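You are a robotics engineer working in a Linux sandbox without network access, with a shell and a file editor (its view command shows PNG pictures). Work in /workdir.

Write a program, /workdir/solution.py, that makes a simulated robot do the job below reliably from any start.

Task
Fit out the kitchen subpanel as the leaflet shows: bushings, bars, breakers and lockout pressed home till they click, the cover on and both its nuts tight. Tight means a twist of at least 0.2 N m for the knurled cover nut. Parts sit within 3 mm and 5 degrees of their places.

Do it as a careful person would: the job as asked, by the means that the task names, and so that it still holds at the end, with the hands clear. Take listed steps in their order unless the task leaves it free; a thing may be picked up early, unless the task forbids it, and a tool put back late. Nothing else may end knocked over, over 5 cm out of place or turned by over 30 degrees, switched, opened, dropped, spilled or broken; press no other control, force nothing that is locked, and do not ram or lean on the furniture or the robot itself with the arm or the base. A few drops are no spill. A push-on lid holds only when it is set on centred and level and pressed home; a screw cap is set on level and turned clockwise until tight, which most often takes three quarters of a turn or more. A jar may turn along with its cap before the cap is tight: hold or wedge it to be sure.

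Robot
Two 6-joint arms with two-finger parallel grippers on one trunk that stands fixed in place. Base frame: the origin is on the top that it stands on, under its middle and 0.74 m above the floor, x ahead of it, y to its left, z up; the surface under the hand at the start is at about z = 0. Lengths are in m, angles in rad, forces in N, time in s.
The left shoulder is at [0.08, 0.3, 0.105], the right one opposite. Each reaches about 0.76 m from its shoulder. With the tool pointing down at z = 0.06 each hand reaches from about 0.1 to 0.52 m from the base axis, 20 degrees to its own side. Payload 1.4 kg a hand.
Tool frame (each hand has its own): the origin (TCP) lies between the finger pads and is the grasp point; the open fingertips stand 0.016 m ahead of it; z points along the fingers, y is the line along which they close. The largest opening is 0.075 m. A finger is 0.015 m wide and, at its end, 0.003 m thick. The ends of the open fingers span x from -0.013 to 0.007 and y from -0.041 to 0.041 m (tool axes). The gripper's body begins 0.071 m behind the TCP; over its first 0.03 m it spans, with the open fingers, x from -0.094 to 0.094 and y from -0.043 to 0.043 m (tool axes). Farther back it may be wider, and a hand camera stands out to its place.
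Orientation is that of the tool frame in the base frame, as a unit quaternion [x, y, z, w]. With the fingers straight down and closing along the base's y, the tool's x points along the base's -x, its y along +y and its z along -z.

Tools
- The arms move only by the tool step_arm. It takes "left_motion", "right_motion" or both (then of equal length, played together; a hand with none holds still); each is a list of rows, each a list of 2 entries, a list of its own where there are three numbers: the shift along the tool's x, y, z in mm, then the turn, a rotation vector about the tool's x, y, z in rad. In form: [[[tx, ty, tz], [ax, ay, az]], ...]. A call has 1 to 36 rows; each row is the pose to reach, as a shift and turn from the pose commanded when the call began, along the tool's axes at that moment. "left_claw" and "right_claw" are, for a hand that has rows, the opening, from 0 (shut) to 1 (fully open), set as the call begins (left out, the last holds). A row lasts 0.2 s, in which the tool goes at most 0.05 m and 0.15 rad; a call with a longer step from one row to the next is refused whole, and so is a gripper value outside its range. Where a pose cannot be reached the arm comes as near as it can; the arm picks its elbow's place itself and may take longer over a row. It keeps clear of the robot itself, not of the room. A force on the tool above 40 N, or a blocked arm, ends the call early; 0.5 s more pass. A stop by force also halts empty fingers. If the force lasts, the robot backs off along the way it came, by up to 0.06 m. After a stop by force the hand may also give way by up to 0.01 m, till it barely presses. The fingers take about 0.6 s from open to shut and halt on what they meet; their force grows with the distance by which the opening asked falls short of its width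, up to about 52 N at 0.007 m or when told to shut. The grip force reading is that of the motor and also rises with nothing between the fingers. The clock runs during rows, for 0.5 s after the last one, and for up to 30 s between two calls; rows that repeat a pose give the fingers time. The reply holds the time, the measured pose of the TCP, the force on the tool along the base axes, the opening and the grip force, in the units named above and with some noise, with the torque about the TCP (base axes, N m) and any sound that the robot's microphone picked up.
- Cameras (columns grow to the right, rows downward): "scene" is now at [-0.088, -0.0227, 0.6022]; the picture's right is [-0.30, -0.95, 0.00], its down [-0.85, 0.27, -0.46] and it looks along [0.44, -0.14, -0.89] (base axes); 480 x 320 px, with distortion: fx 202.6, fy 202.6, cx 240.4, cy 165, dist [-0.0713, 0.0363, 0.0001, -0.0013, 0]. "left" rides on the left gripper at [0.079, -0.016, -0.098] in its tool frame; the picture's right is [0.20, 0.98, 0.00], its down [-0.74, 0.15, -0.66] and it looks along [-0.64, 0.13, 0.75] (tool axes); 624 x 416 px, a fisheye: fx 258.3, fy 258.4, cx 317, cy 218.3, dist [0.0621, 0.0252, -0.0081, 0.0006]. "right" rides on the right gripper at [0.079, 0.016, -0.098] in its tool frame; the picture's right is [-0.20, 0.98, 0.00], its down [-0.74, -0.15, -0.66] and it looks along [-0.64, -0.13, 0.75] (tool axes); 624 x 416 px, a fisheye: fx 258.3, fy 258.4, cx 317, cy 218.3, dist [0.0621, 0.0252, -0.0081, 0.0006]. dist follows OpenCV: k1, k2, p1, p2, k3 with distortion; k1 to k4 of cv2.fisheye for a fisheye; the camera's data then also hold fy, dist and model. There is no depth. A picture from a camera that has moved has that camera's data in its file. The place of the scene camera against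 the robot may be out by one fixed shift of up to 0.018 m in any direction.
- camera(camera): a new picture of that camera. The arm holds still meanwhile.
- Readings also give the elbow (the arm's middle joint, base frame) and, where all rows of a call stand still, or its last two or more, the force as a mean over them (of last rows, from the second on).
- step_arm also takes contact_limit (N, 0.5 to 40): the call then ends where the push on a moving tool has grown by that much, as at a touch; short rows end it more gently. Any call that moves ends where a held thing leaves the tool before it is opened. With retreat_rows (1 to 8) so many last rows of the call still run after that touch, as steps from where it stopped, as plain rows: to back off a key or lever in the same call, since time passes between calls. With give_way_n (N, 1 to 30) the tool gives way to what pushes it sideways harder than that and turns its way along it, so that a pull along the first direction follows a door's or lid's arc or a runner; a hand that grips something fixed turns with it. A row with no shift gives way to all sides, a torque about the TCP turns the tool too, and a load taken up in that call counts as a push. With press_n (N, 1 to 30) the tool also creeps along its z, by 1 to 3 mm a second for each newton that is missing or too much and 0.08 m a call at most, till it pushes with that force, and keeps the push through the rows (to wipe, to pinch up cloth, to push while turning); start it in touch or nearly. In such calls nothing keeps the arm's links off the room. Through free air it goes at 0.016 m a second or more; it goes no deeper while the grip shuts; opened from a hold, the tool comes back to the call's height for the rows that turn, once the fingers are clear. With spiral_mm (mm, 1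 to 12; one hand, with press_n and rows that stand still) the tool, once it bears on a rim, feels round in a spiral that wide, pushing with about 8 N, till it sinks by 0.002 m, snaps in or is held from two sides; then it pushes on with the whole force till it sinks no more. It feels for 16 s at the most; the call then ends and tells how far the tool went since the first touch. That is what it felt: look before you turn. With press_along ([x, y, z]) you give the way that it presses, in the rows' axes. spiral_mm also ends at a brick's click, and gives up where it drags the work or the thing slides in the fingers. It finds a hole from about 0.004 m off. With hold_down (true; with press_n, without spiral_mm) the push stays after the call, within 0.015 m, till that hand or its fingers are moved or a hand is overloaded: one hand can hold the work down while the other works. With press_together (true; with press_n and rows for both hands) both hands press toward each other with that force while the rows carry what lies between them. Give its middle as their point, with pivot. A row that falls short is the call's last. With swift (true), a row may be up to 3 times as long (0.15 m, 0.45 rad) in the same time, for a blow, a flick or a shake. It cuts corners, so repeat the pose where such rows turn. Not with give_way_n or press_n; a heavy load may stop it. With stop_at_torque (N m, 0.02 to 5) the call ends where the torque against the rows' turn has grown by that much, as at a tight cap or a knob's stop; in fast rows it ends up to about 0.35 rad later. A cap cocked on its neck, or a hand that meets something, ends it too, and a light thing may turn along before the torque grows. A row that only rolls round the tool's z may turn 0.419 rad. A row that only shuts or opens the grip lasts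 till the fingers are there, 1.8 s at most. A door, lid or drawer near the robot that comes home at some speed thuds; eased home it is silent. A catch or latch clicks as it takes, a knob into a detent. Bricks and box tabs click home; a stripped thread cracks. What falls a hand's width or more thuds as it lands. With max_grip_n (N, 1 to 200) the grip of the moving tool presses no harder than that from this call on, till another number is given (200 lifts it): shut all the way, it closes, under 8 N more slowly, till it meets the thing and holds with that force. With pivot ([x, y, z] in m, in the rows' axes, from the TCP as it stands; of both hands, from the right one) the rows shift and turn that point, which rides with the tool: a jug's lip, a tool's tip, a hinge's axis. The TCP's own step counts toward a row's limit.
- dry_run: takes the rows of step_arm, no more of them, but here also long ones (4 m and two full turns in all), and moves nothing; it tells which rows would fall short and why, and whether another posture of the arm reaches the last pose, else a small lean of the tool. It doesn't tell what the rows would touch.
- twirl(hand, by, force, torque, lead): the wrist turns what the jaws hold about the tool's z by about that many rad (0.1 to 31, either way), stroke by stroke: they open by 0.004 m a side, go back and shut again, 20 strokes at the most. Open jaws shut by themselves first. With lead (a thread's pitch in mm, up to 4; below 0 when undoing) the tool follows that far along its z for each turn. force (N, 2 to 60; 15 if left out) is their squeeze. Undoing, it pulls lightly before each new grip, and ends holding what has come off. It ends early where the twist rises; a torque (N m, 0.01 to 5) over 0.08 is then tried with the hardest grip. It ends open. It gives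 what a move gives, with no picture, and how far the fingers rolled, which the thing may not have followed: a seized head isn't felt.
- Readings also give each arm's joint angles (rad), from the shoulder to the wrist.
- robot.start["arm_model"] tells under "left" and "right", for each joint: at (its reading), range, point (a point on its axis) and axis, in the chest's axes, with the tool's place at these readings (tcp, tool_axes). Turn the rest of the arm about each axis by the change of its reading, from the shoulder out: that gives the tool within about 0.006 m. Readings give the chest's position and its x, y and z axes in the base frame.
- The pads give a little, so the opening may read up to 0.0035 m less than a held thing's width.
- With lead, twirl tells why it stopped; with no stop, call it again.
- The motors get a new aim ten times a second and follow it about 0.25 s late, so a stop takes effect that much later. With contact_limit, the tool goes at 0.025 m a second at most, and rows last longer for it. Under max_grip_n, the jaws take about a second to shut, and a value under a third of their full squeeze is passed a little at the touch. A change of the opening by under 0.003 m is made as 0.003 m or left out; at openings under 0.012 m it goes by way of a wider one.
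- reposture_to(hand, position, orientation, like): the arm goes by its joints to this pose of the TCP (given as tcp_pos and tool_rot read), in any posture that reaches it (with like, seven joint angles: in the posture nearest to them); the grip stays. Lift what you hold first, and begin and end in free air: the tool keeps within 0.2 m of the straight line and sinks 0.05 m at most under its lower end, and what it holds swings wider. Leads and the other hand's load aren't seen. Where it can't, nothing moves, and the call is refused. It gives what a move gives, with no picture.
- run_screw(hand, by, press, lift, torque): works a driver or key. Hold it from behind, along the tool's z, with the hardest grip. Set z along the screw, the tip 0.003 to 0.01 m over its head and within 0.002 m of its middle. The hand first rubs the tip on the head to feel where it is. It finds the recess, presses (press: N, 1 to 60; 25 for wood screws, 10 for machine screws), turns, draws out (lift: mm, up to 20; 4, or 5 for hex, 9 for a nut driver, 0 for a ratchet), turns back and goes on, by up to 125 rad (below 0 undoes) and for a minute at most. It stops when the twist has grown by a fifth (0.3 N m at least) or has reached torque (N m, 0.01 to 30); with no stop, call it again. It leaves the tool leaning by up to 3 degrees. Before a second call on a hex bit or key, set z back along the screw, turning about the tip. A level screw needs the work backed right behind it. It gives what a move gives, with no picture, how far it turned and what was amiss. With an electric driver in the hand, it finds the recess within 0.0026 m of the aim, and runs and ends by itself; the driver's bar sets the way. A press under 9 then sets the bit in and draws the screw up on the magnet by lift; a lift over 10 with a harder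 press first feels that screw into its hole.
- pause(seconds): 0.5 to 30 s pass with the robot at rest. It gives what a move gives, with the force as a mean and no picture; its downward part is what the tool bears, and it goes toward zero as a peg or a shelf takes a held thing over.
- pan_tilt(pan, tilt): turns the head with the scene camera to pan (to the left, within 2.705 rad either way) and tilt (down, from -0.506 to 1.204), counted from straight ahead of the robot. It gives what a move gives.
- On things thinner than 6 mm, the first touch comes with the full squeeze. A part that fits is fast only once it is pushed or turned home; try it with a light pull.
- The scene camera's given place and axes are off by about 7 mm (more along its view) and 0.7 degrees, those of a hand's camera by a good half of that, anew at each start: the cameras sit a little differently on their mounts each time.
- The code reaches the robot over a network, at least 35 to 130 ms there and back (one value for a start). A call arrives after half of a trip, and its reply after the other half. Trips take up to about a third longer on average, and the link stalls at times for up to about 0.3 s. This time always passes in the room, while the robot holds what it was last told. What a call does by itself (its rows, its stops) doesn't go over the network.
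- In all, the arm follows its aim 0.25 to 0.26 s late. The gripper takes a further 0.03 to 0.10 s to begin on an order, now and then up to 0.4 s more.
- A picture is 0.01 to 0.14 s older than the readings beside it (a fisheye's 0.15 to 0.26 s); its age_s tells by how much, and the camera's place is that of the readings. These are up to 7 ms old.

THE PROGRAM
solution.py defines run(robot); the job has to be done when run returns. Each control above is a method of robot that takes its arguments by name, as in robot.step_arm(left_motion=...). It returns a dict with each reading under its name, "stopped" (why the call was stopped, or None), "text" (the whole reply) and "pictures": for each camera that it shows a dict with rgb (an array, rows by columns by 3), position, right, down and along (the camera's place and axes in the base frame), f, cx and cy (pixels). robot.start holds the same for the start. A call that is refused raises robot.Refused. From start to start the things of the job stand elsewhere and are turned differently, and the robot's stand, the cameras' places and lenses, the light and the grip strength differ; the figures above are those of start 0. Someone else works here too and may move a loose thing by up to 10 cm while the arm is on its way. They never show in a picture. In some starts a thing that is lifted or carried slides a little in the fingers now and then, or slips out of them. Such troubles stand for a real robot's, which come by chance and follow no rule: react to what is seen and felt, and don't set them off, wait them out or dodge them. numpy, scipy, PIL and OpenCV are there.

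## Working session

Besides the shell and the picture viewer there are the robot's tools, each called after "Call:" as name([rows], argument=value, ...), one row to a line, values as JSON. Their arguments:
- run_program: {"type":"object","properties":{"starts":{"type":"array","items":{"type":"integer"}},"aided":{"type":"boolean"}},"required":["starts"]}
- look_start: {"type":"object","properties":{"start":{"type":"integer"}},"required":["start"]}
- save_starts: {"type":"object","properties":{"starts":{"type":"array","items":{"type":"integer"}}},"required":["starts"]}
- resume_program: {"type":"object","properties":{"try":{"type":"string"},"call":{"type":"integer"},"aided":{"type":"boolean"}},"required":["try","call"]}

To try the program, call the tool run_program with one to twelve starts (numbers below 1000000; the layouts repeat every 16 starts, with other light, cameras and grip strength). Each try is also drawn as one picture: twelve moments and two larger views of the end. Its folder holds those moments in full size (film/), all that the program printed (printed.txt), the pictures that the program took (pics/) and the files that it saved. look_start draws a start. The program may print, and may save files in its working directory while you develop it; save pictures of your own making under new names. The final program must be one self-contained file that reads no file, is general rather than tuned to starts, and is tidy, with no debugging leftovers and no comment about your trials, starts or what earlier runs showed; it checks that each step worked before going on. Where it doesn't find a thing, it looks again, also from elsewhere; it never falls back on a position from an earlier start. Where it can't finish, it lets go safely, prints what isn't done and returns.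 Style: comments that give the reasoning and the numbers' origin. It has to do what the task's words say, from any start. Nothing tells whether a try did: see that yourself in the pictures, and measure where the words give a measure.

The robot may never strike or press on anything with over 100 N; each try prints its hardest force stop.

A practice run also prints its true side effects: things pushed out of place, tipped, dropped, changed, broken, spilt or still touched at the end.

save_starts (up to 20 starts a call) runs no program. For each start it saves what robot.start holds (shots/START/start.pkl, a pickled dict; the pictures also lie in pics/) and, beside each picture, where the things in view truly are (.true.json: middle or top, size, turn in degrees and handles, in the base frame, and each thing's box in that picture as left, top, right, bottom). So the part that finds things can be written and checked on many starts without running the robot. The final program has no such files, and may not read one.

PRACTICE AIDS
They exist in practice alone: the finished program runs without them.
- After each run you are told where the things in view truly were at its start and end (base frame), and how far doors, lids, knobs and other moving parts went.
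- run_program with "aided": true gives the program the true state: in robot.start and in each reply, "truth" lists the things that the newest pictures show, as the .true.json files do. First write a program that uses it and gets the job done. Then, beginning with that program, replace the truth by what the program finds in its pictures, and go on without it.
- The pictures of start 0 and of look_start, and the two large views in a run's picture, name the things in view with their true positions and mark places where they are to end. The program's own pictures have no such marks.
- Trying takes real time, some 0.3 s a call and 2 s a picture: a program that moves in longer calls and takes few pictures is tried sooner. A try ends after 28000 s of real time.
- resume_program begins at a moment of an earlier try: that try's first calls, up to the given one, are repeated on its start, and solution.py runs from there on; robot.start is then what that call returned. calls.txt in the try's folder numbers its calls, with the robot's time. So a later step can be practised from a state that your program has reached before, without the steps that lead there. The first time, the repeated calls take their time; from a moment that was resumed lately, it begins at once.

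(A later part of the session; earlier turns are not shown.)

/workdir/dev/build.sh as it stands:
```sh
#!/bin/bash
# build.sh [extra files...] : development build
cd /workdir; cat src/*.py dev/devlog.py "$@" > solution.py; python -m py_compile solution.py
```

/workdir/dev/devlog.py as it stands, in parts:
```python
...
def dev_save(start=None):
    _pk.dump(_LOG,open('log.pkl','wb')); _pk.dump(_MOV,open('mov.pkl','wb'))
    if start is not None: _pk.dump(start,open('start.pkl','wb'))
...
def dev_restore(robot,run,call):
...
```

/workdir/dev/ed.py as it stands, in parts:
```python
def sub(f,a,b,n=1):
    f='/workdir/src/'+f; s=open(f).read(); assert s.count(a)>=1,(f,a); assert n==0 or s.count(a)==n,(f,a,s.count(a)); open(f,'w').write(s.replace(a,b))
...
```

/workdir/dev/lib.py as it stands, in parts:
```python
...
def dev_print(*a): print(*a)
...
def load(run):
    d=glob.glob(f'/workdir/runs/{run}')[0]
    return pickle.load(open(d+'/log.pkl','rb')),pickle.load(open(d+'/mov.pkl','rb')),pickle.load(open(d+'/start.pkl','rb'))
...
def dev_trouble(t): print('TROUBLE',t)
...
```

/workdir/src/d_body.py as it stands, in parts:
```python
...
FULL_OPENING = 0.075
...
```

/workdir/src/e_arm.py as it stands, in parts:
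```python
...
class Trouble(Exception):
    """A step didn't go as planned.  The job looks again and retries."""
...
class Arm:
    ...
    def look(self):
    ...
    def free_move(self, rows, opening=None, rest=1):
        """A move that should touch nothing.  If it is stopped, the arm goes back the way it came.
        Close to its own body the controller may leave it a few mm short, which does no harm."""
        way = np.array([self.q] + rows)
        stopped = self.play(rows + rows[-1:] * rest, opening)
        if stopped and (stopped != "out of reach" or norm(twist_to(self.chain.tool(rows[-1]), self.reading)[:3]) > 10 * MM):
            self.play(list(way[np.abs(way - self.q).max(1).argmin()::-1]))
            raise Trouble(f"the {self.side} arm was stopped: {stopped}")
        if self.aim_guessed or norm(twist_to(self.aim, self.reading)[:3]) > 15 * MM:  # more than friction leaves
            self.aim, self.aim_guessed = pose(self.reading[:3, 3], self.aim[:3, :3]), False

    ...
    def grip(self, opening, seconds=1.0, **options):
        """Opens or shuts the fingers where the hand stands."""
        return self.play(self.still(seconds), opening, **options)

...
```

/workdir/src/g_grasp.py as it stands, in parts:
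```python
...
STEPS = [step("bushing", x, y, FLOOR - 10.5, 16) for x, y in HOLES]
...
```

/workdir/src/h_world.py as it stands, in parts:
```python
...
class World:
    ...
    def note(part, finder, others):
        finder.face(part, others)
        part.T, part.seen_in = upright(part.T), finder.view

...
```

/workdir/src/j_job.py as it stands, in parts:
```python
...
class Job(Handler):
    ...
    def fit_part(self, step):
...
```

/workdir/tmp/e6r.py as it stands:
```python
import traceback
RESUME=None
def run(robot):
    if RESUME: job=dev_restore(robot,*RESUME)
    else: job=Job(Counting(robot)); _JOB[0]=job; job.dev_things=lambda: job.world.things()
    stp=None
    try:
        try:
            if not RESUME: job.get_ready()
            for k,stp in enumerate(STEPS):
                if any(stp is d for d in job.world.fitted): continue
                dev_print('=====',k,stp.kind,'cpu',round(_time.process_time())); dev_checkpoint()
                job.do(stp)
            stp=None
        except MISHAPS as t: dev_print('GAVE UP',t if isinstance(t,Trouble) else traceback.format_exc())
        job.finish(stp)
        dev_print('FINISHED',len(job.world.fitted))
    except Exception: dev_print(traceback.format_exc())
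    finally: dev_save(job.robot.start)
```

Call:
run_program(starts=[47,33,34,36])

```text
start 47: the program ran to its end; ended at 1369 s after 769 calls; force stops 0; side effects: none; picture: runs/019_start47/film.png
truly, at the start (base frame, m): subpanel cover middle [0.318, 0.161, 0.015], turned -78.0 degrees; cable bushing middle [0.143, -0.36, 0.011], turned -103.0 degrees; cable bushing middle [0.153, -0.461, 0.011], turned -69.0 degrees; cable bushing middle [0.233, -0.448, 0.011], turned -88.0 degrees; cable bushing middle [0.223, -0.611, 0.011], turned -104.0 degrees; white neutral bar middle [0.525, 0.014, 0.011], turned -116.0 degrees; green ground bar middle [0.475, 0.071, 0.011], turned -92.0 degrees; wide main breaker middle [0.428, -0.409, 0.034], turned -70.0 degrees; yellow topped breaker middle [0.334, -0.532, 0.034], turned -82.0 degrees; blue topped breaker middle [0.311, -0.395, 0.034], turned -99.0 degrees; white topped breaker middle [0.502, -0.579, 0.034], turned -94.0 degrees; yellow topped breaker middle [0.452, -0.532, 0.034], turned -89.0 degrees; yellow topped breaker middle [0.338, -0.636, 0.034], turned -72.0 degrees; blue topped breaker middle [0.323, -0.478, 0.034], turned -91.0 degrees; knurled cover nut middle [0.443, -0.093, 0.007], turned -86.0 degrees; knurled cover nut middle [0.602, 0.071, 0.007], turned -116.0 degrees
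truly, at the end (base frame, m): subpanel cover middle [0.331, -0.201, 0.077], turned -90.0 degrees; wide main breaker middle [0.375, -0.116, 0.054], turned -90.0 degrees; yellow topped breaker middle [0.375, -0.158, 0.054], turned -91.0 degrees; blue topped breaker middle [0.375, -0.186, 0.054], turned -90.0 degrees; white topped breaker middle [0.375, -0.214, 0.054], turned -90.0 degrees; yellow topped breaker middle [0.375, -0.242, 0.054], turned -90.0 degrees; yellow topped breaker middle [0.375, -0.27, 0.054], turned -90.0 degrees; blue topped breaker middle [0.375, -0.298, 0.054], turned -91.0 degrees; knurled cover nut middle [0.3, -0.319, 0.072], turned 85.0 degrees; knurled cover nut middle [0.3, -0.081, 0.072], turned -179.0 degrees; handle lockout middle [0.365, -0.116, 0.086], turned 90.0 degrees

start 33: the program ran to its end; ended at 1100 s after 661 calls; force stops 0; side effects: none; picture: runs/019_start33/film.png
truly, at the start (base frame, m): subpanel cover middle [0.309, 0.168, 0.015], turned -99.0 degrees; cable bushing middle [0.132, -0.349, 0.011], turned -78.0 degrees; cable bushing middle [0.258, -0.471, 0.011], turned -60.0 degrees; cable bushing middle [0.174, -0.457, 0.011], turned -54.0 degrees; cable bushing middle [0.147, -0.527, 0.011], turned -93.0 degrees; white neutral bar middle [0.551, 0.0, 0.011], turned -91.0 degrees; green ground bar middle [0.516, 0.121, 0.011], turned -68.0 degrees; wide main breaker middle [0.429, -0.396, 0.034], turned -102.0 degrees; yellow topped breaker middle [0.31, -0.532, 0.034], turned -92.0 degrees; blue topped breaker middle [0.32, -0.402, 0.034], turned -79.0 degrees; white topped breaker middle [0.428, -0.597, 0.034], turned -86.0 degrees; yellow topped breaker middle [0.437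, -0.485, 0.034], turned -92.0 degrees; yellow topped breaker middle [0.331, -0.624, 0.034], turned -77.0 degrees; blue topped breaker middle [0.344, -0.474, 0.034], turned -97.0 degrees; knurled cover nut middle [0.591, 0.021, 0.007], turned -58.0 degrees; knurled cover nut middle [0.58, 0.113, 0.007], turned -110.0 degrees
truly, at the end (base frame, m): subpanel cover middle [0.309, 0.168, 0.015], turned -99.0 degrees; cable bushing middle [0.262, -0.29, 0.018], turned 10.0 degrees; cable bushing middle [0.262, -0.23, 0.018], turned -93.0 degrees; cable bushing middle [0.262, -0.11, 0.018], turned -24.0 degrees; cable bushing middle [0.262, -0.17, 0.018], turned 24.0 degrees; white neutral bar middle [0.3, -0.148, 0.031], turned -91.0 degrees; green ground bar middle [0.3, -0.252, 0.031], turned -90.0 degrees; wide main breaker middle [0.375, -0.116, 0.054], turned -90.0 degrees; yellow topped breaker middle [0.375, -0.242, 0.054], turned -90.0 degrees; blue topped breaker middle [0.32, -0.402, 0.034], turned -79.0 degrees; white topped breaker middle [0.375, -0.214, 0.054], turned -90.0 degrees; yellow topped breaker middle [0.375, -0.158, 0.054], turned -90.0 degrees; yellow topped breaker middle [0.329, -0.597, 0.013], turned -123.0 degrees; blue topped breaker middle [0.375, -0.186, 0.054], turned -89.0 degrees; knurled cover nut middle [0.591, 0.021, 0.007], turned -58.0 degrees; knurled cover nut middle [0.58, 0.113, 0.007], turned -110.0 degrees

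start 34: the program ran to its end; ended at 1418 s after 863 calls; force stops 0; side effects: none; picture: runs/019_start34/film.png
truly, at the start (base frame, m): subpanel cover middle [0.315, 0.158, 0.015], turned -81.0 degrees; cable bushing middle [0.197, -0.277, 0.011], turned -120.0 degrees; cable bushing middle [0.182, -0.394, 0.011], turned -117.0 degrees; cable bushing middle [0.221, -0.474, 0.011], turned -79.0 degrees; cable bushing middle [0.15, -0.52, 0.011], turned -103.0 degrees; white neutral bar middle [0.498, 0.04, 0.011], turned -95.0 degrees; green ground bar middle [0.554, 0.035, 0.011], turned -121.0 degrees; wide main breaker middle [0.425, -0.422, 0.034], turned -105.0 degrees; yellow topped breaker middle [0.343, -0.551, 0.034], turned -90.0 degrees; blue topped breaker middle [0.32, -0.422, 0.034], turned -100.0 degrees; white topped breaker middle [0.46, -0.59, 0.034], turned -117.0 degrees; yellow topped breaker middle [0.487, -0.496, 0.034], turned -104.0 degrees; yellow topped breaker middle [0.358, -0.624, 0.034], turned -91.0 degrees; blue topped breaker middle [0.343, -0.492, 0.034], turned -100.0 degrees; knurled cover nut middle [0.474, -0.07, 0.007], turned -80.0 degrees; knurled cover nut middle [0.582, 0.106, 0.007], turned -76.0 degrees
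truly, at the end (base frame, m): subpanel cover middle [0.331, -0.201, 0.077], turned -90.0 degrees; wide main breaker middle [0.375, -0.116, 0.054], turned -90.0 degrees; yellow topped breaker middle [0.375, -0.158, 0.054], turned -89.0 degrees; blue topped breaker middle [0.375, -0.186, 0.054], turned -89.0 degrees; white topped breaker middle [0.375, -0.214, 0.054], turned -90.0 degrees; yellow topped breaker middle [0.375, -0.27, 0.054], turned -90.0 degrees; yellow topped breaker middle [0.375, -0.242, 0.054], turned -90.0 degrees; blue topped breaker middle [0.375, -0.298, 0.054], turned -90.0 degrees; knurled cover nut middle [0.3, -0.081, 0.072], turned -10.0 degrees; knurled cover nut middle [0.201, -0.005, 0.012], turned -73.0 degrees; handle lockout middle [0.227, -0.635, 0.01], turned -17.0 degrees

start 36: the program ran to its end; ended at 1128 s after 697 calls; force stops 0; side effects: none; picture: runs/019_start36/film.png
truly, at the start (base frame, m): subpanel cover middle [0.322, 0.167, 0.015], turned -79.0 degrees; cable bushing middle [0.264, -0.354, 0.011], turned -123.0 degrees; cable bushing middle [0.198, -0.455, 0.011], turned -104.0 degrees; cable bushing middle [0.138, -0.484, 0.011], turned -109.0 degrees; cable bushing middle [0.115, -0.579, 0.011], turned -109.0 degrees; white neutral bar middle [0.568, -0.056, 0.011], turned -92.0 degrees; green ground bar middle [0.55, 0.124, 0.011], turned -116.0 degrees; wide main breaker middle [0.429, -0.431, 0.034], turned -101.0 degrees; yellow topped breaker middle [0.323, -0.54, 0.034], turned -94.0 degrees; blue topped breaker middle [0.32, -0.414, 0.034], turned -83.0 degrees; white topped breaker middle [0.427, -0.581, 0.034], turned -110.0 degrees; yellow topped breaker middle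 [0.426, -0.517, 0.034], turned -101.0 degrees; yellow topped breaker middle [0.327, -0.596, 0.034], turned -86.0 degrees; blue topped breaker middle [0.314, -0.484, 0.034], turned -69.0 degrees; knurled cover nut middle [0.6, 0.038, 0.007], turned -62.0 degrees; knurled cover nut middle [0.675, 0.028, 0.007], turned -54.0 degrees
truly, at the end (base frame, m): subpanel cover middle [0.322, 0.167, 0.015], turned -79.0 degrees; cable bushing middle [0.262, -0.29, 0.018], turned 28.0 degrees; cable bushing middle [0.262, -0.23, 0.018], turned -73.0 degrees; cable bushing middle [0.262, -0.11, 0.018], turned -62.0 degrees; cable bushing middle [0.262, -0.17, 0.018], turned -52.0 degrees; white neutral bar middle [0.3, -0.148, 0.031], turned -90.0 degrees; green ground bar middle [0.3, -0.252, 0.031], turned 90.0 degrees; wide main breaker middle [0.375, -0.116, 0.054], turned -90.0 degrees; yellow topped breaker middle [0.375, -0.242, 0.054], turned -89.0 degrees; blue topped breaker middle [0.375, -0.186, 0.054], turned -91.0 degrees; white topped breaker middle [0.375, -0.214, 0.054], turned -90.0 degrees; yellow topped breaker middle [0.375, -0.158, 0.054], turned -90.0 degrees; yellow topped breaker middle [0.375, -0.27, 0.054], turned -90.0 degrees; blue topped breaker middle [0.269, -0.464, 0.013], turned -86.0 degrees; knurled cover nut middle [0.6, 0.038, 0.007], turned -62.0 degrees; knurled cover nut middle [0.675, 0.028, 0.007], turned -54.0 degrees
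```

```bash
cd /workdir && python dev/sum.py 019
```

```text
## 019_start33
<4 neutral> [336s p47 m148] DONE neutral in place 0
<6 main> [451s p60 m207] note right stopped in row 6: the held thing left the tool ['stopped in row 6: the held thing left the tool']
   [453s p60 m208] TROUBLE the right arm was stopped: stopped in row 6: the held thing left the tool
<11 yellow> [699s p89 m357] note right stopped in row 6: the held thing left the tool ['stopped in row 6: the held thing left the tool']
   [701s p89 m358] TROUBLE the right arm was stopped: stopped in row 6: the held thing left the tool
   [754s p103 m373] TROUBLE no yellow is to be seen
   [810s p117 m389] TROUBLE no yellow is to be seen
   [866s p131 m405] TROUBLE no yellow is to be seen
   [923s p145 m421] TROUBLE no yellow is to be seen
   [979s p159 m437] TROUBLE no yellow is to be seen
   [1035s p173 m453] TROUBLE no yellow is to be seen
   [1092s p187 m469] TROUBLE no yellow is to be seen
   [1092s p187 m469] GAVE UP no yellow is to be seen
   [1100s p189 m472] FINISHED 11
## 019_start34
<4 neutral> [324s p41 m135] SLID 1.4 [-0.3 0.3 1.2]
   [334s p43 m144] SLID 1.2 [-0.2 0.1 1.1]
   [334s p43 m144] lowered (0.0, 3.5) [-1.7 4.5 5.8 0.6 0.3 0.1] [-3.7 -0.6 0.1]
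   [341s p45 m149] SLID 3.9 [-0.1 -0.5 3.5]
   [341s p45 m149] lowered (-0.0, -3.5) [-0.1 -4.2 5. -2.6 0.4 -0.4] [-4.3 0. -0.7]
   [351s p47 m158] SLID 6.5 [-0.3 -0.4 5.8]
   [351s p47 m158] lowered (-0.0, -1.0) [ 0.1 -1.4 5.4 -1.7 0.2 -0.8] [-2.2 1. 1.3]
   [358s p49 m164] SLID 7.0 [-0.2 -0.5 6.4]
   [358s p49 m164] lowered (1.8, -0.0) [-0.1 2.3 2. 0.6 0.4 0.3] [1.5 0.4 1.3]
<5 ground> [406s p55 m193] SLID 1.1 [-0.3 0.2 1.1]
<7 yellow> [485s p64 m234] SLID 1.8 [-0. 1.7 1.6]
   [491s p65 m239] SLID 1.9 [-0. 1.7 1.7]
<12 blue> [708s p89 m366] SLID 3.3 [-0. 3. 2.8]
   [712s p90 m370] SLID 3.4 [-0. 2.9 3.1]
<14 nut> [791s p99 m414] TROUBLE the nut isn't where it was
   [826s p106 m429] SLID 1.2 [ 0.2 0.5 -2.9]
<15 nut> [1075s p114 m540] note right stopped in row 9: the held thing left the tool ['heard: thud', 'stopped in row 9: the held thing left the tool'
   [1078s p114 m541] TROUBLE the right arm was stopped: stopped in row 9: the held thing left the tool
   [1128s p128 m556] TROUBLE no nut is to be seen
   [1172s p142 m571] TROUBLE no nut is to be seen
   [1222s p156 m586] TROUBLE no nut is to be seen
   [1267s p170 m601] TROUBLE no nut is to be seen
   [1314s p184 m616] TROUBLE no nut is to be seen
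   [1360s p198 m631] TROUBLE no nut is to be seen
   [1410s p212 m646] TROUBLE no nut is to be seen
   [1410s p212 m646] GAVE UP no nut is to be seen
   [1418s p214 m649] FINISHED 15
## 019_start36
<3 bushing> [261s p34 m104] UNSEEN bushing
   [266s p35 m105] UNSEEN bushing
   [272s p36 m106] aside [-0.065 -0.153 -0.001] [-0.066 -0.154 0. ]
<6 main> [481s p61 m217] SLID 7.4 [ 0.5 6.2 -0.1]
   [485s p62 m220] SLID 7.3 [ 0.7 5.8 -0.3]
<8 blue> [574s p71 m276] SLID 3.0 [0.3 1.8 2.8]
   [579s p72 m281] SLID 3.0 [0.2 2.1 2.6]
<12 blue> [753s p90 m391] note right stopped in row 6: the held thing left the tool ['stopped in row 6: the held thing left the tool']
   [755s p90 m392] TROUBLE the right arm was stopped: stopped in row 6: the held thing left the tool
   [808s p104 m408] TROUBLE no blue is to be seen
   [860s p118 m424] TROUBLE no blue is to be seen
   [912s p132 m440] TROUBLE no blue is to be seen
   [964s p146 m456] TROUBLE no blue is to be seen
   [1016s p160 m472] TROUBLE no blue is to be seen
   [1069s p174 m488] TROUBLE no blue is to be seen
   [1122s p188 m504] TROUBLE no blue is to be seen
   [1122s p188 m504] GAVE UP no blue is to be seen
   [1128s p190 m507] FINISHED 12
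## 019_start47
<4 neutral> [310s p42 m143] SLID 3.6 [ 0.1 -1. 3.8]
   [320s p44 m152] SLID 3.8 [-0.1 -0.8 3.7]
   [320s p44 m152] lowered (0.0, 2.5) [-0.2 3.8 0.9 0.6 0.3 0. ] [-2.7 -4. 1.7]
   [327s p45 m156] DONE neutral in place 0
<15 nut> [1039s p106 m513] aside [ 0.114 0.107 -0. ] [0.114 0.107 0. ]
   [1080s p109 m525] raked [-0.1 47.4 0.2] [ 2.6 -5.1 6.4]
<16 lockout> [1369s p125 m644] FINISHED 17
```

```bash
cd /workdir && python dev/sum.py 019_start33 430 475; python dev/sum.py 019_start33 680 712;  python dev/sum.py 019_start36 735 765; python dev/sum.py 019_start34 1040 1090; cat dev/show.py; cat dev/mv.py; grep -l "left the tool" runs/*/dev.txt | xargs grep -c "note.*left the tool"
```

```text
## 019_start33
[435s p58 m197] box 0.75 825 [ 0.4 -0.5 0.7 0.1 0.4 -0.1]
[435s p58 m197] check 0.97 68 [ 1.2 0.2 2.4 0.5 -2.8 0.1]
[435s p58 m197] DONE ground in place 1
[435s p58 m197] ===== 6 main cpu 57
[435s p58 m197] ckpt 255
[440s p59 m198] see blue -0.07 0.65 61 0.18 [-4.3 -0.4 -3.4 -0. 2.8 -0.6]
[440s p59 m198] pick right main 46 [-3.5 -1.5 -1.1 0. 0. -0.4] z -4.5 cost 0.05 lean 0.0 0.0 play 8.0 0
[447s p59 m205] at grasp [ 0.2 -0.4 -0.8] [ 4.8 -1.7 1. ]
[449s p59 m206] gripped 52.5 52.6 [ 0.3 -0.5 -0.7] [-4.2 1.5 0.5]
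[449s p60 m206] hold 0.8 209 [-1. -0.2 -0.9 0.2 0.2 -0.4]
[451s p60 m207] note right stopped in row 6: the held thing left the tool ['stopped in row 6: the held thing left the tool']
[453s p60 m208] TROUBLE the right arm was stopped: stopped in row 6: the held thing left the tool
[457s p62 m210] new main [ 0.438 -0.399 -0.004] -11
[459s p63 m211] see blue 0.08 0.75 63 0.17 [-1.3 0.6 -0.6 0.5 3.1 0.5]
[459s p63 m211] pick right main 46 [ 0.1 2.1 -0.1 0. 0. 0.1] z -4.2 cost 0.05 lean 0.0 0.0 play 8.0 0
[463s p63 m214] at grasp [-0.5 0.4 -0.1] [-0.7 -0.4 0.8]
[464s p63 m215] gripped 52.5 52.6 [-0.6 0.1 0. ] [ 4. -2.1 3.2]
[464s p64 m215] hold 0.8 212 [-1. -0.2 -0.3 0.2 0.1 -0.3]
[472s p65 m217] held 2216 0.75 [ 0. -0.1 0. ] 0.76 [ 0. -0.1 0.1] 52.5
[472s p65 m217] box 0.7 878 [-0.8 -0.1 -1. 0.3 0.8 0.1]
[472s p65 m217] align main 50 [ 1.6 -0.8 0.9 0. -2. 0. ]
## 019_start33
[680s p87 m344] box 0.74 1120 [ 0.3 -1.1 -0.2 -0.2 -0.1 -0.1]
[680s p87 m344] check 0.85 146 [-0.4 0.1 1.3 0.3 -0.4 -0.4]
[680s p87 m344] DONE yellow in place 1
[680s p87 m344] ===== 11 yellow cpu 67
[680s p87 m344] ckpt 431
[684s p88 m345] pick right yellow 34 [ 0.1 1.7 0.9 0. 0. -1.8] z 3.4 cost 0.33 lean 0.0 0.0 play 3.5 -9
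[695s p88 m355] at grasp [-0.2 0.7 0.8] [-4.3 3.5 -2. ]
[697s p88 m356] gripped 11.2 11.4 [-0.1 -0.1 1. ] [-5.2 5. -0.3]
[697s p89 m356] hold 0.61 151 [-0.7 0.1 0.2 0. 0. 0.2]
[699s p89 m357] note right stopped in row 6: the held thing left the tool ['stopped in row 6: the held thing left the tool']
[701s p89 m358] TROUBLE the right arm was stopped: stopped in row 6: the held thing left the tool
[710s p92 m361] survey right [-0.84 1.21 -1.05 0.01 0.02 -0.06] missing ['yellow']
## 019_start36
[737s p88 m381] box 0.76 1181 [-0.1 -0.2 -0.4 -0.2 -0.1 0.2]
[737s p88 m381] check 0.87 145 [-0.3 -0.8 0.8 -0.4 -0.4 -1. ]
[737s p88 m381] DONE yellow in place 1
[737s p88 m381] ===== 12 blue cpu 85
[737s p88 m381] ckpt 469
[740s p89 m382] pick right blue 34 [ 0.5 -0.9 0.5 0. 0. 0.1] z -1.4 cost 0.31 lean 0.0 0.0 play 3.5 -9
[749s p89 m389] at grasp [ 0.3 -0.5 1.2] [-1.6 1.1 1.2]
[751s p89 m390] gripped 11.3 11.4 [ 0.7 -0. 1.6] [-3.2 1.4 0.9]
[751s p90 m390] hold 0.77 155 [ 0.3 0.2 0.7 0.2 -0.2 0.3]
[753s p90 m391] note right stopped in row 6: the held thing left the tool ['stopped in row 6: the held thing left the tool']
[755s p90 m392] TROUBLE the right arm was stopped: stopped in row 6: the held thing left the tool
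[763s p93 m395] survey right [-0.57 1.44 -1.33 -0.09 -0.03 -0.03] missing ['blue']
## 019_start34
[1050s p112 m522] pick right nut 86 [-1.1 1.7 4.7 0. 0. 0. ] z 0.2 cost 0.27 lean 0.0 0.0 play 8.0 0
[1053s p113 m523] pick right nut 24 [0.1 0.4 0.6 0. 0. 0. ] z 0.8 cost 0.27 lean 0.0 0.0 play 8.0 0
[1064s p113 m532] bench 1.7 [-1.9 -3.1 0.2]
[1068s p113 m537] at grasp [-0.1 -1.4 -0.8] [0.6 3.4 0.6]
[1070s p113 m538] gripped 23.2 25 [-0.2 -0.4 0.1] [0.9 0.3 1. ]
[1070s p114 m538] hold 0.52 53 [-1.1 -0.5 0.1 0. -0.1 0. ]
[1075s p114 m540] note right stopped in row 9: the held thing left the tool ['heard: thud', 'stopped in row 9: the held thing left the tool']
[1078s p114 m541] TROUBLE the right arm was stopped: stopped in row 9: the held thing left the tool
[1085s p117 m544] survey right [ 1.09 1.19 -1.05 0.04 0.02 -0.07] missing ['nut']
[1088s p118 m545] survey right [ 1.1 1.41 -1.31 -0.13 0.03 -0.08] missing ['nut']
[1090s p119 m546] survey right [ 1.09 1.1 -0.91 -0.11 0.03 0.73] missing ['nut']
import sys,cv2,numpy as np,pickle
# show.py log out cols scale crop(x0,y0,x1,y1 in upright picture) idx...
log=pickle.load(open(sys.argv[1],'rb')); out=sys.argv[2]; cols=int(sys.argv[3]); sc=float(sys.argv[4]); x0,y0,x1,y1=map(int,sys.argv[5].split(','))
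ims=[]
for i in map(int,sys.argv[6:]):
    e=log[i]; im=e['pic']['rgb'][...,::-1]
    if e['pic']['model']=='fisheye': im=im[::-1,::-1]
    im=cv2.resize(im[y0:y1,x0:x1],None,fx=sc,fy=sc,interpolation=cv2.INTER_CUBIC if sc>1 else cv2.INTER_AREA)
    cv2.putText(im,f"{i} {e['name']}",(4,14),0,0.5,(0,255,255),1); ims.append(im)
h=max(i.shape[0] for i in ims); w=max(i.shape[1] for i in ims)
ims=[cv2.copyMakeBorder(i,0,h-i.shape[0],0,w-i.shape[1],0) for i in ims]
while len(ims)%cols: ims.append(np.zeros_like(ims[0]))
cv2.imwrite(out,np.vstack([np.hstack(ims[i:i+cols]) for i in range(0,len(ims),cols)]))
from lib import *
log,mov,st=load(sys.argv[1])
for i in range(int(sys.argv[2]),int(sys.argv[3])):
    m=mov[i]; s=m['side']; r=m['rep']
    print(i+1,m['tag'],s,f"{r['time']:.0f}",(m['T'][:3,3]*1000).round(1),'q',m['q'].round(2),'lag',((m['aim'][:3,3]-r[s+'_tcp_pos'])*1000).round(1),'F',r[s+'_force'],'w',round(r[s+'_width']*1000,1),{k.replace(s+'_',''):(round(v,2) if isinstance(v,float) else v) for k,v in m['args'].items() if k!='press_along'},(r['stopped'] or '')[30:70])
runs/010_start7/dev.txt:1
runs/010_start9/dev.txt:1
runs/012_start7/dev.txt:2
runs/017_start31/dev.txt:1
runs/019_start33/dev.txt:2
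runs/019_start34/dev.txt:1
runs/019_start36/dev.txt:1
```

View /workdir/runs/019_start36/film.png

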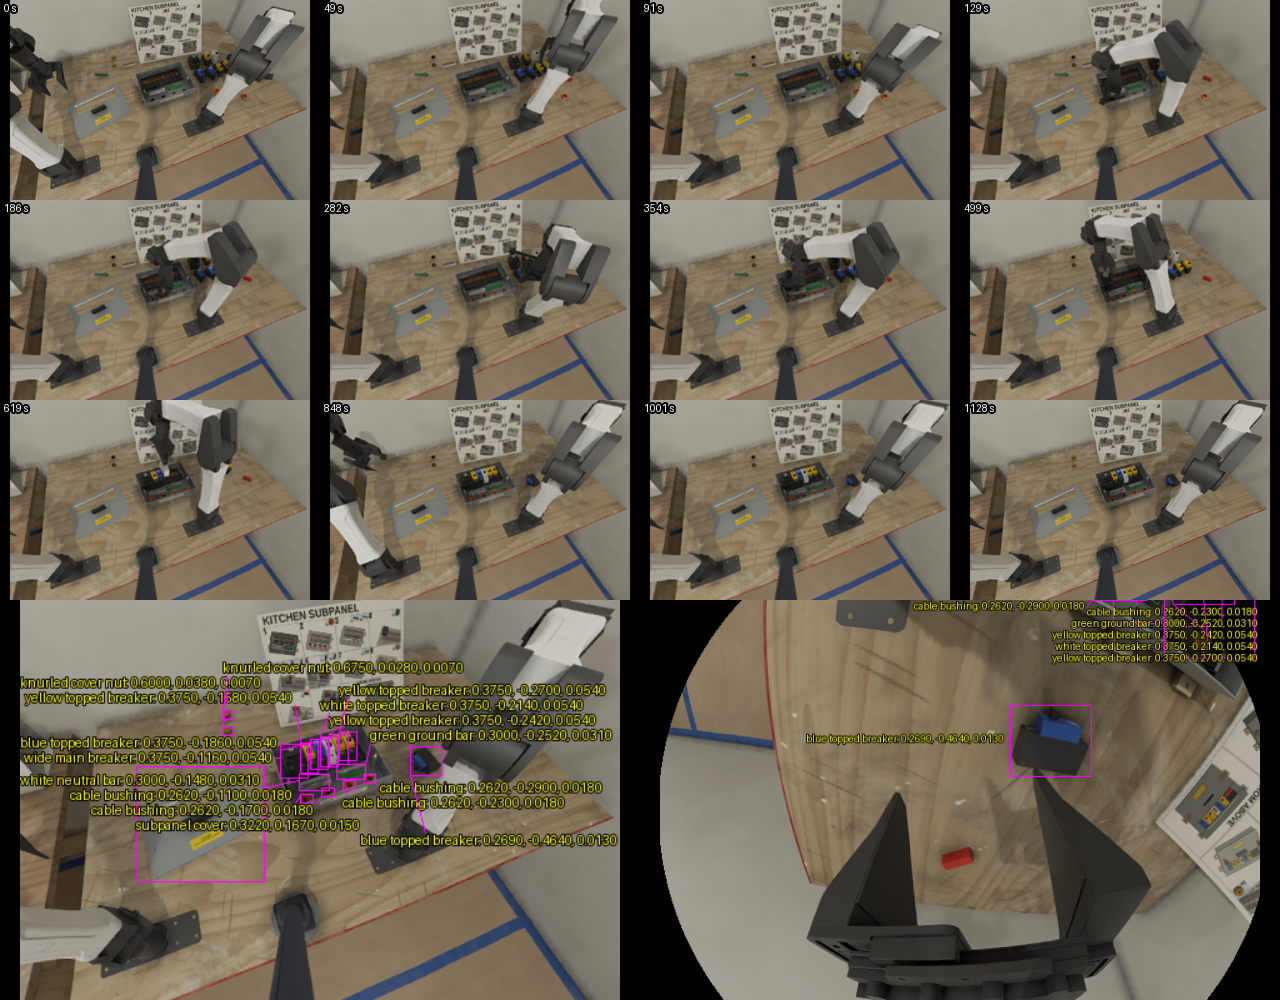

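```bash
cd /workdir && for f in $(grep -l "left the tool" runs/*/dev.txt); do echo "## $f"; grep -B3 -A4 "note.*left the tool" $f | cut -c1-170 | grep -v "box 0"; done | head -90; ls runs | wc -l; for d in runs/01[0-9]*; do echo -n "$(basename $d):$(grep -c SLID $d/dev.txt 2>/dev/null)/$(grep -c 'note.*left the tool' $d/dev.txt) "; done
```

```text
## runs/010_start7/dev.txt
[542s p90 m252]   at grasp [ 0.9 -0.8  2.6] [ 5.  -2.3  5.6]
[544s p90 m253]   gripped 11.2 11.4 [ 0.3 -1.   2.8] [ 4.5 -1.6  5.6]
[544s p91 m253]     hold 0.83 96 [ 2.4  0.6  0.8 -0.1 -0.6  0.4]
[546s p91 m254]   note right stopped in row 6 (right hand): the held thing left the tool; the commanded pose is now the measured one ['stopped in row 6 (right hand): the 
[546s p91 m254] TROUBLE the right arm was stopped: stopped in row 6 (right hand): the held thing left the tool; the commanded pose is now the measured one
[550s p93 m256]     see blue 0.19 0.62 76 0.26 [-2.6 -1.8  2.5 -1.1  0.3 -0.1]
[550s p93 m256]     new yellow [ 0.406 -0.539  0.   ] -17
[552s p94 m257]   pick right yellow 34 [-0.1  0.1  0.4  0.   0.   0.4] z 0.9 cost 0.25 lean 0.0 0.0
## runs/010_start9/dev.txt
[425s p79 m174]   at grasp [ 0.3 -0.1  1. ] [-4.5  0.1 -0.5]
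[427s p79 m175]   gripped 52.6 52.6 [0.7 0.4 0.5] [-5.5  1.4  0.8]
[427s p80 m175]     hold 0.73 211 [-1.1 -0.1 -0.2  0.   0.3 -0.2]
[430s p80 m176]   note right stopped in row 7 (right hand): the held thing left the tool; the commanded pose is now the measured one ['stopped in row 7 (right hand): the 
[430s p80 m176] TROUBLE the right arm was stopped: stopped in row 7 (right hand): the held thing left the tool; the commanded pose is now the measured one
[434s p82 m178]     new main [ 0.452 -0.412 -0.002] 45
[436s p83 m179]     see blue 0.24 0.68 52 0.18 [ 5.1 -0.7  4.4 -1.1 -1.7 -1.7]
[436s p83 m179]   pick right main 46 [ 2.3  0.7 -3.4  0.   0.   0.3] z -5.4 cost 0.14 lean 0.0 0.0
## runs/012_start7/dev.txt
[936s p26 m60]    truth  [(0.072, -164.0)]
[938s p26 m61]   step -0.56 tip [304.8 -79.7  63.7] roll -0.49 F [-0.6 -3.3  0.8] M [0.08, 0.02, 0.07] None w 19.3 27.6 False
[938s p27 m61]    truth  [(0.072, -164.0)]
[940s p27 m62]   note right stopped in row 3 (right hand): the held thing left the tool; the commanded pose is now the measured one ['stopped in row 3 (right hand): the h
[940s p27 m62]   step -0.68 tip [313.2 -78.1  63.9] roll -0.6 F [0.5 0.1 0.1] M [0.01, -0.04, -0.02] None w 0.0 44.4 True
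[940s p28 m62]    truth  [(0.072, -164.0)]
[941s p29 m63]    truth open [(0.072, -164.0)]
[946s p29 m68]  back tip [295.9 -82.5  64.2] roll 0.9 F [-0.3  0.9 -0.4] M [-0.05, 0.02, -0.09] None w 38.0 0.2 False
--
[956s p36 m75]    truth  [(0.072, -171.0)]
[957s p36 m76]   step 0.16 tip [297.6 -78.5  64.2] roll 0.21 F [0.9 3.5 0.9] M [-0.09, -0.07, 0.6] None w 24.5 58.1 False
[957s p37 m76]    truth  [(0.072, -172.0)]
[958s p37 m77]   note right stopped in row 3 (right hand): the held thing left the tool; the commanded pose is now the measured one ['stopped in row 3 (right hand): the h
[958s p37 m77]   step 0.04 tip [305.7 -68.5  63.9] roll 0.06 F [1.  1.6 2. ] M [-0.06, 0.0, 0.03] None w 0.0 44.8 True
[958s p38 m77]    truth  [(0.072, -172.0)]
[958s p38 m77] Traceback (most recent call last):
  File "solution.py", line 1940, in run
## runs/017_start31/dev.txt
[905s p112 m465]   at grasp [ 0.3  0.3 -0.4] [-0.6  1.2 -1.5]
[907s p112 m466]   gripped 24.8 25 [-0.   0.2  0.1] [0.1 0.5 0. ]
[907s p113 m466]     hold 0.75 56 [-0.4  0.1 -0.1  0.1 -0.3  0. ]
[909s p113 m467]   note right stopped in row 6 (right hand): the held thing left the tool; the commanded pose is now the measured one ['stopped in row 6 (right hand): the
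[911s p113 m468] TROUBLE the right arm was stopped: stopped in row 6 (right hand): the held thing left the tool; the commanded pose is now the measured one
[915s p115 m470]     new nut [0.206 0.041 0.004] 0
[922s p116 m471]   pick right nut 86 [ 1.2 -1.4  1.8  0.   0.   0. ] z 6.0 cost 0.27 lean 0.0 0.0 play 8.0 0
[924s p117 m472]   pick right nut 24 [ 0.2  1.3 -2.3  0.   0.   0. ] z 3.8 cost 0.27 lean 0.0 0.0 play 8.0 0
## runs/019_start33/dev.txt
[447s p59 m205]   at grasp [ 0.2 -0.4 -0.8] [ 4.8 -1.7  1. ]
[449s p59 m206]   gripped 52.5 52.6 [ 0.3 -0.5 -0.7] [-4.2  1.5  0.5]
[449s p60 m206]     hold 0.8 209 [-1.  -0.2 -0.9  0.2  0.2 -0.4]
[451s p60 m207]   note right stopped in row 6 (right hand): the held thing left the tool; the commanded pose is now the measured one ['stopped in row 6 (right hand): the 
[453s p60 m208] TROUBLE the right arm was stopped: stopped in row 6 (right hand): the held thing left the tool; the commanded pose is now the measured one
[457s p62 m210]     new main [ 0.438 -0.399 -0.004] -11
[459s p63 m211]     see blue 0.08 0.75 63 0.17 [-1.3  0.6 -0.6  0.5  3.1  0.5]
[459s p63 m211]   pick right main 46 [ 0.1  2.1 -0.1  0.   0.   0.1] z -4.2 cost 0.05 lean 0.0 0.0 play 8.0 0
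--
[695s p88 m355]   at grasp [-0.2  0.7  0.8] [-4.3  3.5 -2. ]
[697s p88 m356]   gripped 11.2 11.4 [-0.1 -0.1  1. ] [-5.2  5.  -0.3]
[697s p89 m356]     hold 0.61 151 [-0.7  0.1  0.2  0.   0.   0.2]
[699s p89 m357]   note right stopped in row 6 (right hand): the held thing left the tool; the commanded pose is now the measured one ['stopped in row 6 (right hand): the 
[701s p89 m358] TROUBLE the right arm was stopped: stopped in row 6 (right hand): the held thing left the tool; the commanded pose is now the measured one
[710s p92 m361] survey right [-0.84  1.21 -1.05  0.01  0.02 -0.06] missing ['yellow']
[713s p93 m362] survey right [-0.88  1.13 -0.93 -0.03  0.03 -0.83] missing ['yellow']
[716s p94 m363] survey right [-0.85  0.96 -0.76  0.18  0.01 -0.05] missing ['yellow']
## runs/019_start34/dev.txt
[1068s p113 m537]   at grasp [-0.1 -1.4 -0.8] [0.6 3.4 0.6]
[1070s p113 m538]   gripped 23.2 25 [-0.2 -0.4  0.1] [0.9 0.3 1. ]
[1070s p114 m538]     hold 0.52 53 [-1.1 -0.5  0.1  0.  -0.1  0. ]
[1075s p114 m540]   note right stopped in row 9 (right hand): the held thing left the tool; the commanded pose is now the measured one ['heard: thud', 'stopped in row 9 (
[1078s p114 m541] TROUBLE the right arm was stopped: stopped in row 9 (right hand): the held thing left the tool; the commanded pose is now the measured one
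[1085s p117 m544] survey right [ 1.09  1.19 -1.05  0.04  0.02 -0.07] missing ['nut']
[1088s p118 m545] survey right [ 1.1   1.41 -1.31 -0.13  0.03 -0.08] missing ['nut']
[1090s p119 m546] survey right [ 1.09  1.1  -0.91 -0.11  0.03  0.73] missing ['nut']
## runs/019_start36/dev.txt
[749s p89 m389]   at grasp [ 0.3 -0.5  1.2] [-1.6  1.1  1.2]
[751s p89 m390]   gripped 11.3 11.4 [ 0.7 -0.   1.6] [-3.2  1.4  0.9]
[751s p90 m390]     hold 0.77 155 [ 0.3  0.2  0.7  0.2 -0.2  0.3]
[753s p90 m391]   note right stopped in row 6 (right hand): the held thing left the tool; the commanded pose is now the measured one ['stopped in row 6 (right hand): the 
[755s p90 m392] TROUBLE the right arm was stopped: stopped in row 6 (right hand): the held thing left the tool; the commanded pose is now the measured one
[763s p93 m395] survey right [-0.57  1.44 -1.33 -0.09 -0.03 -0.03] missing ['blue']
[766s p94 m396] survey right [-0.59  1.05 -0.82 -0.11 -0.03 -0.01] missing ['blue']
[768s p95 m397] survey right [-0.82  1.44 -1.34 -0.09 -0.03 -0.03] missing ['blue']
32
010_start10:2/0 010_start7:2/1 010_start9:5/1 011_start7:0/0 012_start7:0/2 013_start14:0/0 013_start4:4/0 013_start5:0/0 014_start21:0/0 015_start21:0/0 016_start21:/ 017_start30:0/0 017_start31:2/1 018_start31:1/0 019_start33:0/2 019_start34:11/1 019_start36:4/1 019_start47:2/0 grep: runs/016_start21/dev.txt: No such file or directory
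```

```bash
cd /workdir && python dev/mv.py 019_start36 388 394; python dev/mv.py 019_start34 537 543; python dev/mv.py 019_start33 355 360; python dev/show.py runs/019_start34/log.pkl tmp/a.png 3 0.7 0,0,624,416 114 115 116 117 118 119
```

```text
389 pick right 749 [ 300.4 -489.9   73.3] q [-0.54  1.34 -1.53  0.22 -0.03  0.97] lag [-1.8  1.  -5.4] F [-1.6, 1.1, 1.2] w 18.3 {'motion': 4, 'contact_limit': 1}  the force on the tool changed by as muc
390 pick right 751 [ 300.9 -489.4   73.7] q [-0.53  1.33 -1.52  0.21 -0.03  0.97] lag [-0.4 -0.5 -0.4] F [-3.2, 1.4, 0.9] w 11.3 {'motion': 5, 'max_grip_n': 200, 'claw': 0.0} 
391 pick right 753 [ 302.3 -491.5  149.2] q [-0.54  1.33 -1.22 -0.1  -0.03  0.97] lag [-1.3  2.1  0.9] F [0.3, 0.4, -0.4] w 0.0 {'motion': 6}  the held thing left the tool; the comma
392 pick right 755 [ 300.  -489.3   75.6] q [-0.54  1.33 -1.51  0.2  -0.03  0.97] lag [ 0.9 -0.1 -1.9] F [-0.8, -0.3, 0.9] w 0.0 {'motion': 7} 
393 recover right 757 [ 299.8 -489.4   74.7] q [-0.54  1.33 -1.51  0.2  -0.03  0.97] lag [ 1.1  0.  -1. ] F [-2.6, 1.3, -0.9] w 23.9 {'motion': 5, 'claw': 0.32} 
394 recover right 758 [ 300.4 -489.8  111.7] q [-0.54  1.34 -1.38  0.06 -0.03  0.97] lag [-0.6  0.3  0.8] F [-1.3, -0.5, -2.3] w 23.9 {'motion': 5} 
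538 pick right 1070 [202.2  39.   24.1] q [ 1.18  0.98 -1.22  0.22  0.03  0.11] lag [-0.8 -0.4  0.4] F [0.9, 0.3, 1.0] w 23.2 {'motion': 5, 'max_grip_n': 200, 'claw': 0.0} 
539 pick right 1072 [202.1  38.3  93.8] q [ 1.18  1.01 -1.   -0.04  0.03  0.11] lag [-1.  -0.1  3.2] F [-2.4, -3.3, -3.0] w 23.2 {'motion': 6} 
540 align right 1075 [169.4 -49.8 152.3] q [ 1.18  1.41 -1.31 -0.1   0.02  0.12] lag [ 134.  -265.8  -49.3] F [0.9, 0.4, 0.9] w 0.0 {'motion': 31}  the held thing left the tool; the comma
541 align right 1078 [201.3  37.6  95.9] q [ 1.18  1.02 -1.   -0.04  0.03  0.11] lag [ 0.8  0.7 -2.1] F [-0.9, -0.1, 2.2] w 0.0 {'motion': 10} 
542 recover right 1080 [201.4  38.   95. ] q [ 1.18  1.01 -1.   -0.04  0.03  0.1 ] lag [ 0.7  0.3 -1.2] F [-0.3, -0.8, 0.7] w 24.0 {'motion': 5, 'claw': 0.32} 
543 recover right 1082 [202.1  38.7 120.5] q [ 1.18  1.01 -0.88 -0.14  0.03  0.11] lag [-0.7 -0.8 -0.5] F [-2.2, -5.6, -2.0] w 24.0 {'motion': 5} 
356 pick right 697 [ 327.4 -632.    77.9] q [-0.81  0.85 -0.8  -0.09  0.03  1.04] lag [-0.1  0.8 -0.2] F [-5.2, 5.0, -0.3] w 11.2 {'motion': 5, 'max_grip_n': 200, 'claw': 0.0} 
357 pick right 699 [ 323.9 -626.8  144.6] q [-0.81  0.97 -0.72 -0.17  0.03  1.04] lag [-2.1  1.4  3.7] F [-2.5, 3.7, -2.3] w 0.0 {'motion': 6}  the held thing left the tool; the comma
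358 pick right 701 [ 326.8 -631.7   78. ] q [-0.81  0.85 -0.8  -0.08  0.03  1.04] lag [ 0.6 -0.3 -0.1] F [0.7, -0.2, 0.8] w 0.0 {'motion': 6} 
359 recover right 703 [ 326.3 -632.1   77.9] q [-0.81  0.85 -0.8  -0.08  0.03  1.04] lag [1.1 0.1 0. ] F [-2.4, 2.3, 0.1] w 24.1 {'motion': 5, 'claw': 0.32} 
360 recover right 704 [ 326.4 -632.1  109.5] q [-0.81  0.88 -0.73 -0.15  0.03  1.04] lag [-0.6  0.5  3. ] F [1.5, -1.9, -0.9] w 24.1 {'motion': 5} 
```

```bash
cd /workdir && python dev/mv.py 019_start33 205 210; cat dev/ed.py; cd dev && python - <<'E'
from ed import *
sub('e_arm','''        if stopped and (stopped != "out of reach" or''','''        if stopped and "left the tool" in stopped:  # it may lie on the way back
            raise Trouble(f"the {self.held.kind} has slipped out")
        if stopped and (stopped != "out of reach" or''')
E
cat > /workdir/dev/e11.py <<'E'
import traceback
RESUME=None
def run(robot):
    job=dev_restore(robot,*RESUME)
    try:
        stp=[s for s in STEPS if not any(s is d for d in job.world.fitted)][0]
        try: job.fit_part(stp)
        except Trouble as t: dev_trouble(t)
        job.out.look(); job.out.grip(FULL_OPENING); job.out.look()
    except Exception: dev_print(traceback.format_exc())
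    finally: dev_save(job.robot.start)
E
cat > /workdir/dev/exp.sh <<'E'
#!/bin/bash
# exp.sh eNN run call : experiment build
cd /workdir; sed "s/^RESUME=None/RESUME=('$2',$3)/" dev/$1.py > tmp/e6r.py; dev/build.sh tmp/e6r.py
E
chmod +x /workdir/dev/exp.sh; /workdir/dev/exp.sh e11 019_start36 469
cd /workdir; python - <<'E'
import sys; sys.path.insert(0,'dev')
from lib import *
log,mov,st=load('019_start36')
class R: start=st
a=Arm(R,'right'); print(a.chain.low,a.chain.high,a.chain.links,a.chain.shoulder,a.chain.base,a.chain.wrist)
E
```

```text
206 pick right 449 [ 433.7 -401.    56.3] q [-0.27  0.93 -1.01  0.06  0.04  0.04] lag [0.1 1.4 0.9] F [-4.2, 1.5, 0.5] w 52.5 {'motion': 5, 'max_grip_n': 200, 'claw': 0.0} 
207 pick right 451 [ 432.9 -401.5  118.4] q [-0.27  0.96 -0.8  -0.15  0.04  0.04] lag [-2.1  2.2 16.8] F [1.7, 0.5, 0.2] w 0.0 {'motion': 7}  the held thing left the tool; the comma
208 pick right 453 [ 430.4 -399.6   73.2] q [-0.27  0.97 -1.    0.02  0.04  0.04] lag [  3.3  -1.5 -16.6] F [3.0, -1.3, 33.1] w 0.0 {'motion': 6} 
209 recover right 455 [ 432.  -391.7   73.8] q [-0.26  0.97 -1.    0.02  0.07  0.03] lag [  1.6  -9.4 -17.4] F [3.5, 2.0, 32.1] w 23.8 {'motion': 5, 'claw': 0.32} 
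210 recover right 457 [ 432.7 -390.8  113.1] q [-0.26  0.97 -0.84 -0.13  0.07  0.03] lag [-0.7 -0.9 -0.5] F [-4.8, 2.0, -2.7] w 24.1 {'motion': 6} 
def sub(f,a,b,n=1):
    f='/workdir/src/'+f; s=open(f).read(); assert s.count(a)>=1,(f,a); assert n==0 or s.count(a)==n,(f,a,s.count(a)); open(f,'w').write(s.replace(a,b))
def between(f,a,b,new):
    f='/workdir/src/'+f; s=open(f).read(); assert s.count(a)==1,(f,a,s.count(a)); i=s.index(a); j=s.index(b,i+1) if b else len(s); open(f,'w').write(s[:i]+new+s[j:])
[-2.583 -0.489 -2.814 -0.206 -1.536 -2.059] [3.019 3.106 0.206 2.866 1.536 2.06 ] [0.264 0.252 0.074] [0.02  0.105] [ 0.06 -0.3   0.  ] [-0.044 -0.    -0.166]Traceback (most recent call last):
  File "<stdin>", line 2, in <module>
  File "/workdir/dev/ed.py", line 2, in sub
    f='/workdir/src/'+f; s=open(f).read(); assert s.count(a)>=1,(f,a); assert n==0 or s.count(a)==n,(f,a,s.count(a)); open(f,'w').write(s.replace(a,b))
                           ~~~~^^^
FileNotFoundError: [Errno 2] No such file or directory: '/workdir/src/e_arm'
```

Call:
resume_program(try="019_start36", call=469)

```text
start 36: the program ran to its end; ended at 756 s after 15 calls; force stops 0; side effects: none; picture: runs/020_start36/film.png
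truly, at the start (base frame, m): subpanel cover middle [0.322, 0.167, 0.015], turned -79.0 degrees; cable bushing middle [0.264, -0.354, 0.011], turned -123.0 degrees; cable bushing middle [0.198, -0.455, 0.011], turned -104.0 degrees; cable bushing middle [0.138, -0.484, 0.011], turned -109.0 degrees; cable bushing middle [0.115, -0.579, 0.011], turned -109.0 degrees; white neutral bar middle [0.568, -0.056, 0.011], turned -92.0 degrees; green ground bar middle [0.55, 0.124, 0.011], turned -116.0 degrees; wide main breaker middle [0.429, -0.431, 0.034], turned -101.0 degrees; yellow topped breaker middle [0.323, -0.54, 0.034], turned -94.0 degrees; blue topped breaker middle [0.32, -0.414, 0.034], turned -83.0 degrees; white topped breaker middle [0.427, -0.581, 0.034], turned -110.0 degrees; yellow topped breaker middle [0.426, -0.517, 0.034], turned -101.0 degrees; yellow topped breaker middle [0.327, -0.596, 0.034], turned -86.0 degrees; blue topped breaker middle [0.314, -0.484, 0.034], turned -69.0 degrees; knurled cover nut middle [0.6, 0.038, 0.007], turned -62.0 degrees; knurled cover nut middle [0.675, 0.028, 0.007], turned -54.0 degrees
truly, at the end (base frame, m): subpanel cover middle [0.322, 0.167, 0.015], turned -79.0 degrees; cable bushing middle [0.262, -0.29, 0.018], turned 28.0 degrees; cable bushing middle [0.262, -0.23, 0.018], turned -73.0 degrees; cable bushing middle [0.262, -0.11, 0.018], turned -62.0 degrees; cable bushing middle [0.262, -0.17, 0.018], turned -52.0 degrees; white neutral bar middle [0.3, -0.148, 0.031], turned -90.0 degrees; green ground bar middle [0.3, -0.252, 0.031], turned 90.0 degrees; wide main breaker middle [0.375, -0.116, 0.054], turned -90.0 degrees; yellow topped breaker middle [0.375, -0.242, 0.054], turned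 -89.0 degrees; blue topped breaker middle [0.375, -0.186, 0.054], turned -91.0 degrees; white topped breaker middle [0.375, -0.214, 0.054], turned -90.0 degrees; yellow topped breaker middle [0.375, -0.158, 0.054], turned -90.0 degrees; yellow topped breaker middle [0.375, -0.27, 0.054], turned -90.0 degrees; blue topped breaker middle [0.3, -0.528, 0.013], turned -75.0 degrees; knurled cover nut middle [0.6, 0.038, 0.007], turned -62.0 degrees; knurled cover nut middle [0.675, 0.028, 0.007], turned -54.0 degrees
```

```bash
cd /workdir/dev && python - <<'E'
from ed import *
sub('e_arm.py','''        if stopped and (stopped != "out of reach" or''','''        if stopped and "left the tool" in stopped:  # it may lie on the way back
            raise Trouble(f"the {self.held.kind} has slipped out")
        if stopped and (stopped != "out of reach" or''')
E
cd /workdir; tail -5 runs/020_start36/dev.txt | cut -c1-200; dev/exp.sh e11 019_start36 469
```

```text
[748s p1 m7]   at grasp [-0.2 -0.6  1.3] [-2.5  0.2  0.9]
[749s p1 m8]   gripped 11.3 11.4 [ 0.2 -0.7  1.9] [-3.1  2.   0.6]
[749s p2 m8]     hold 0.77 156 [ 0.3  0.2  0.7  0.2 -0.2  0.3]
[752s p2 m9]   note right stopped in row 6 (right hand): the held thing left the tool; the commanded pose is now the measured one ['stopped in row 6 (right hand): the held thing left the tool; the com
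[754s p2 m10] TROUBLE the right arm was stopped: stopped in row 6 (right hand): the held thing left the tool; the commanded pose is now the measured one
```

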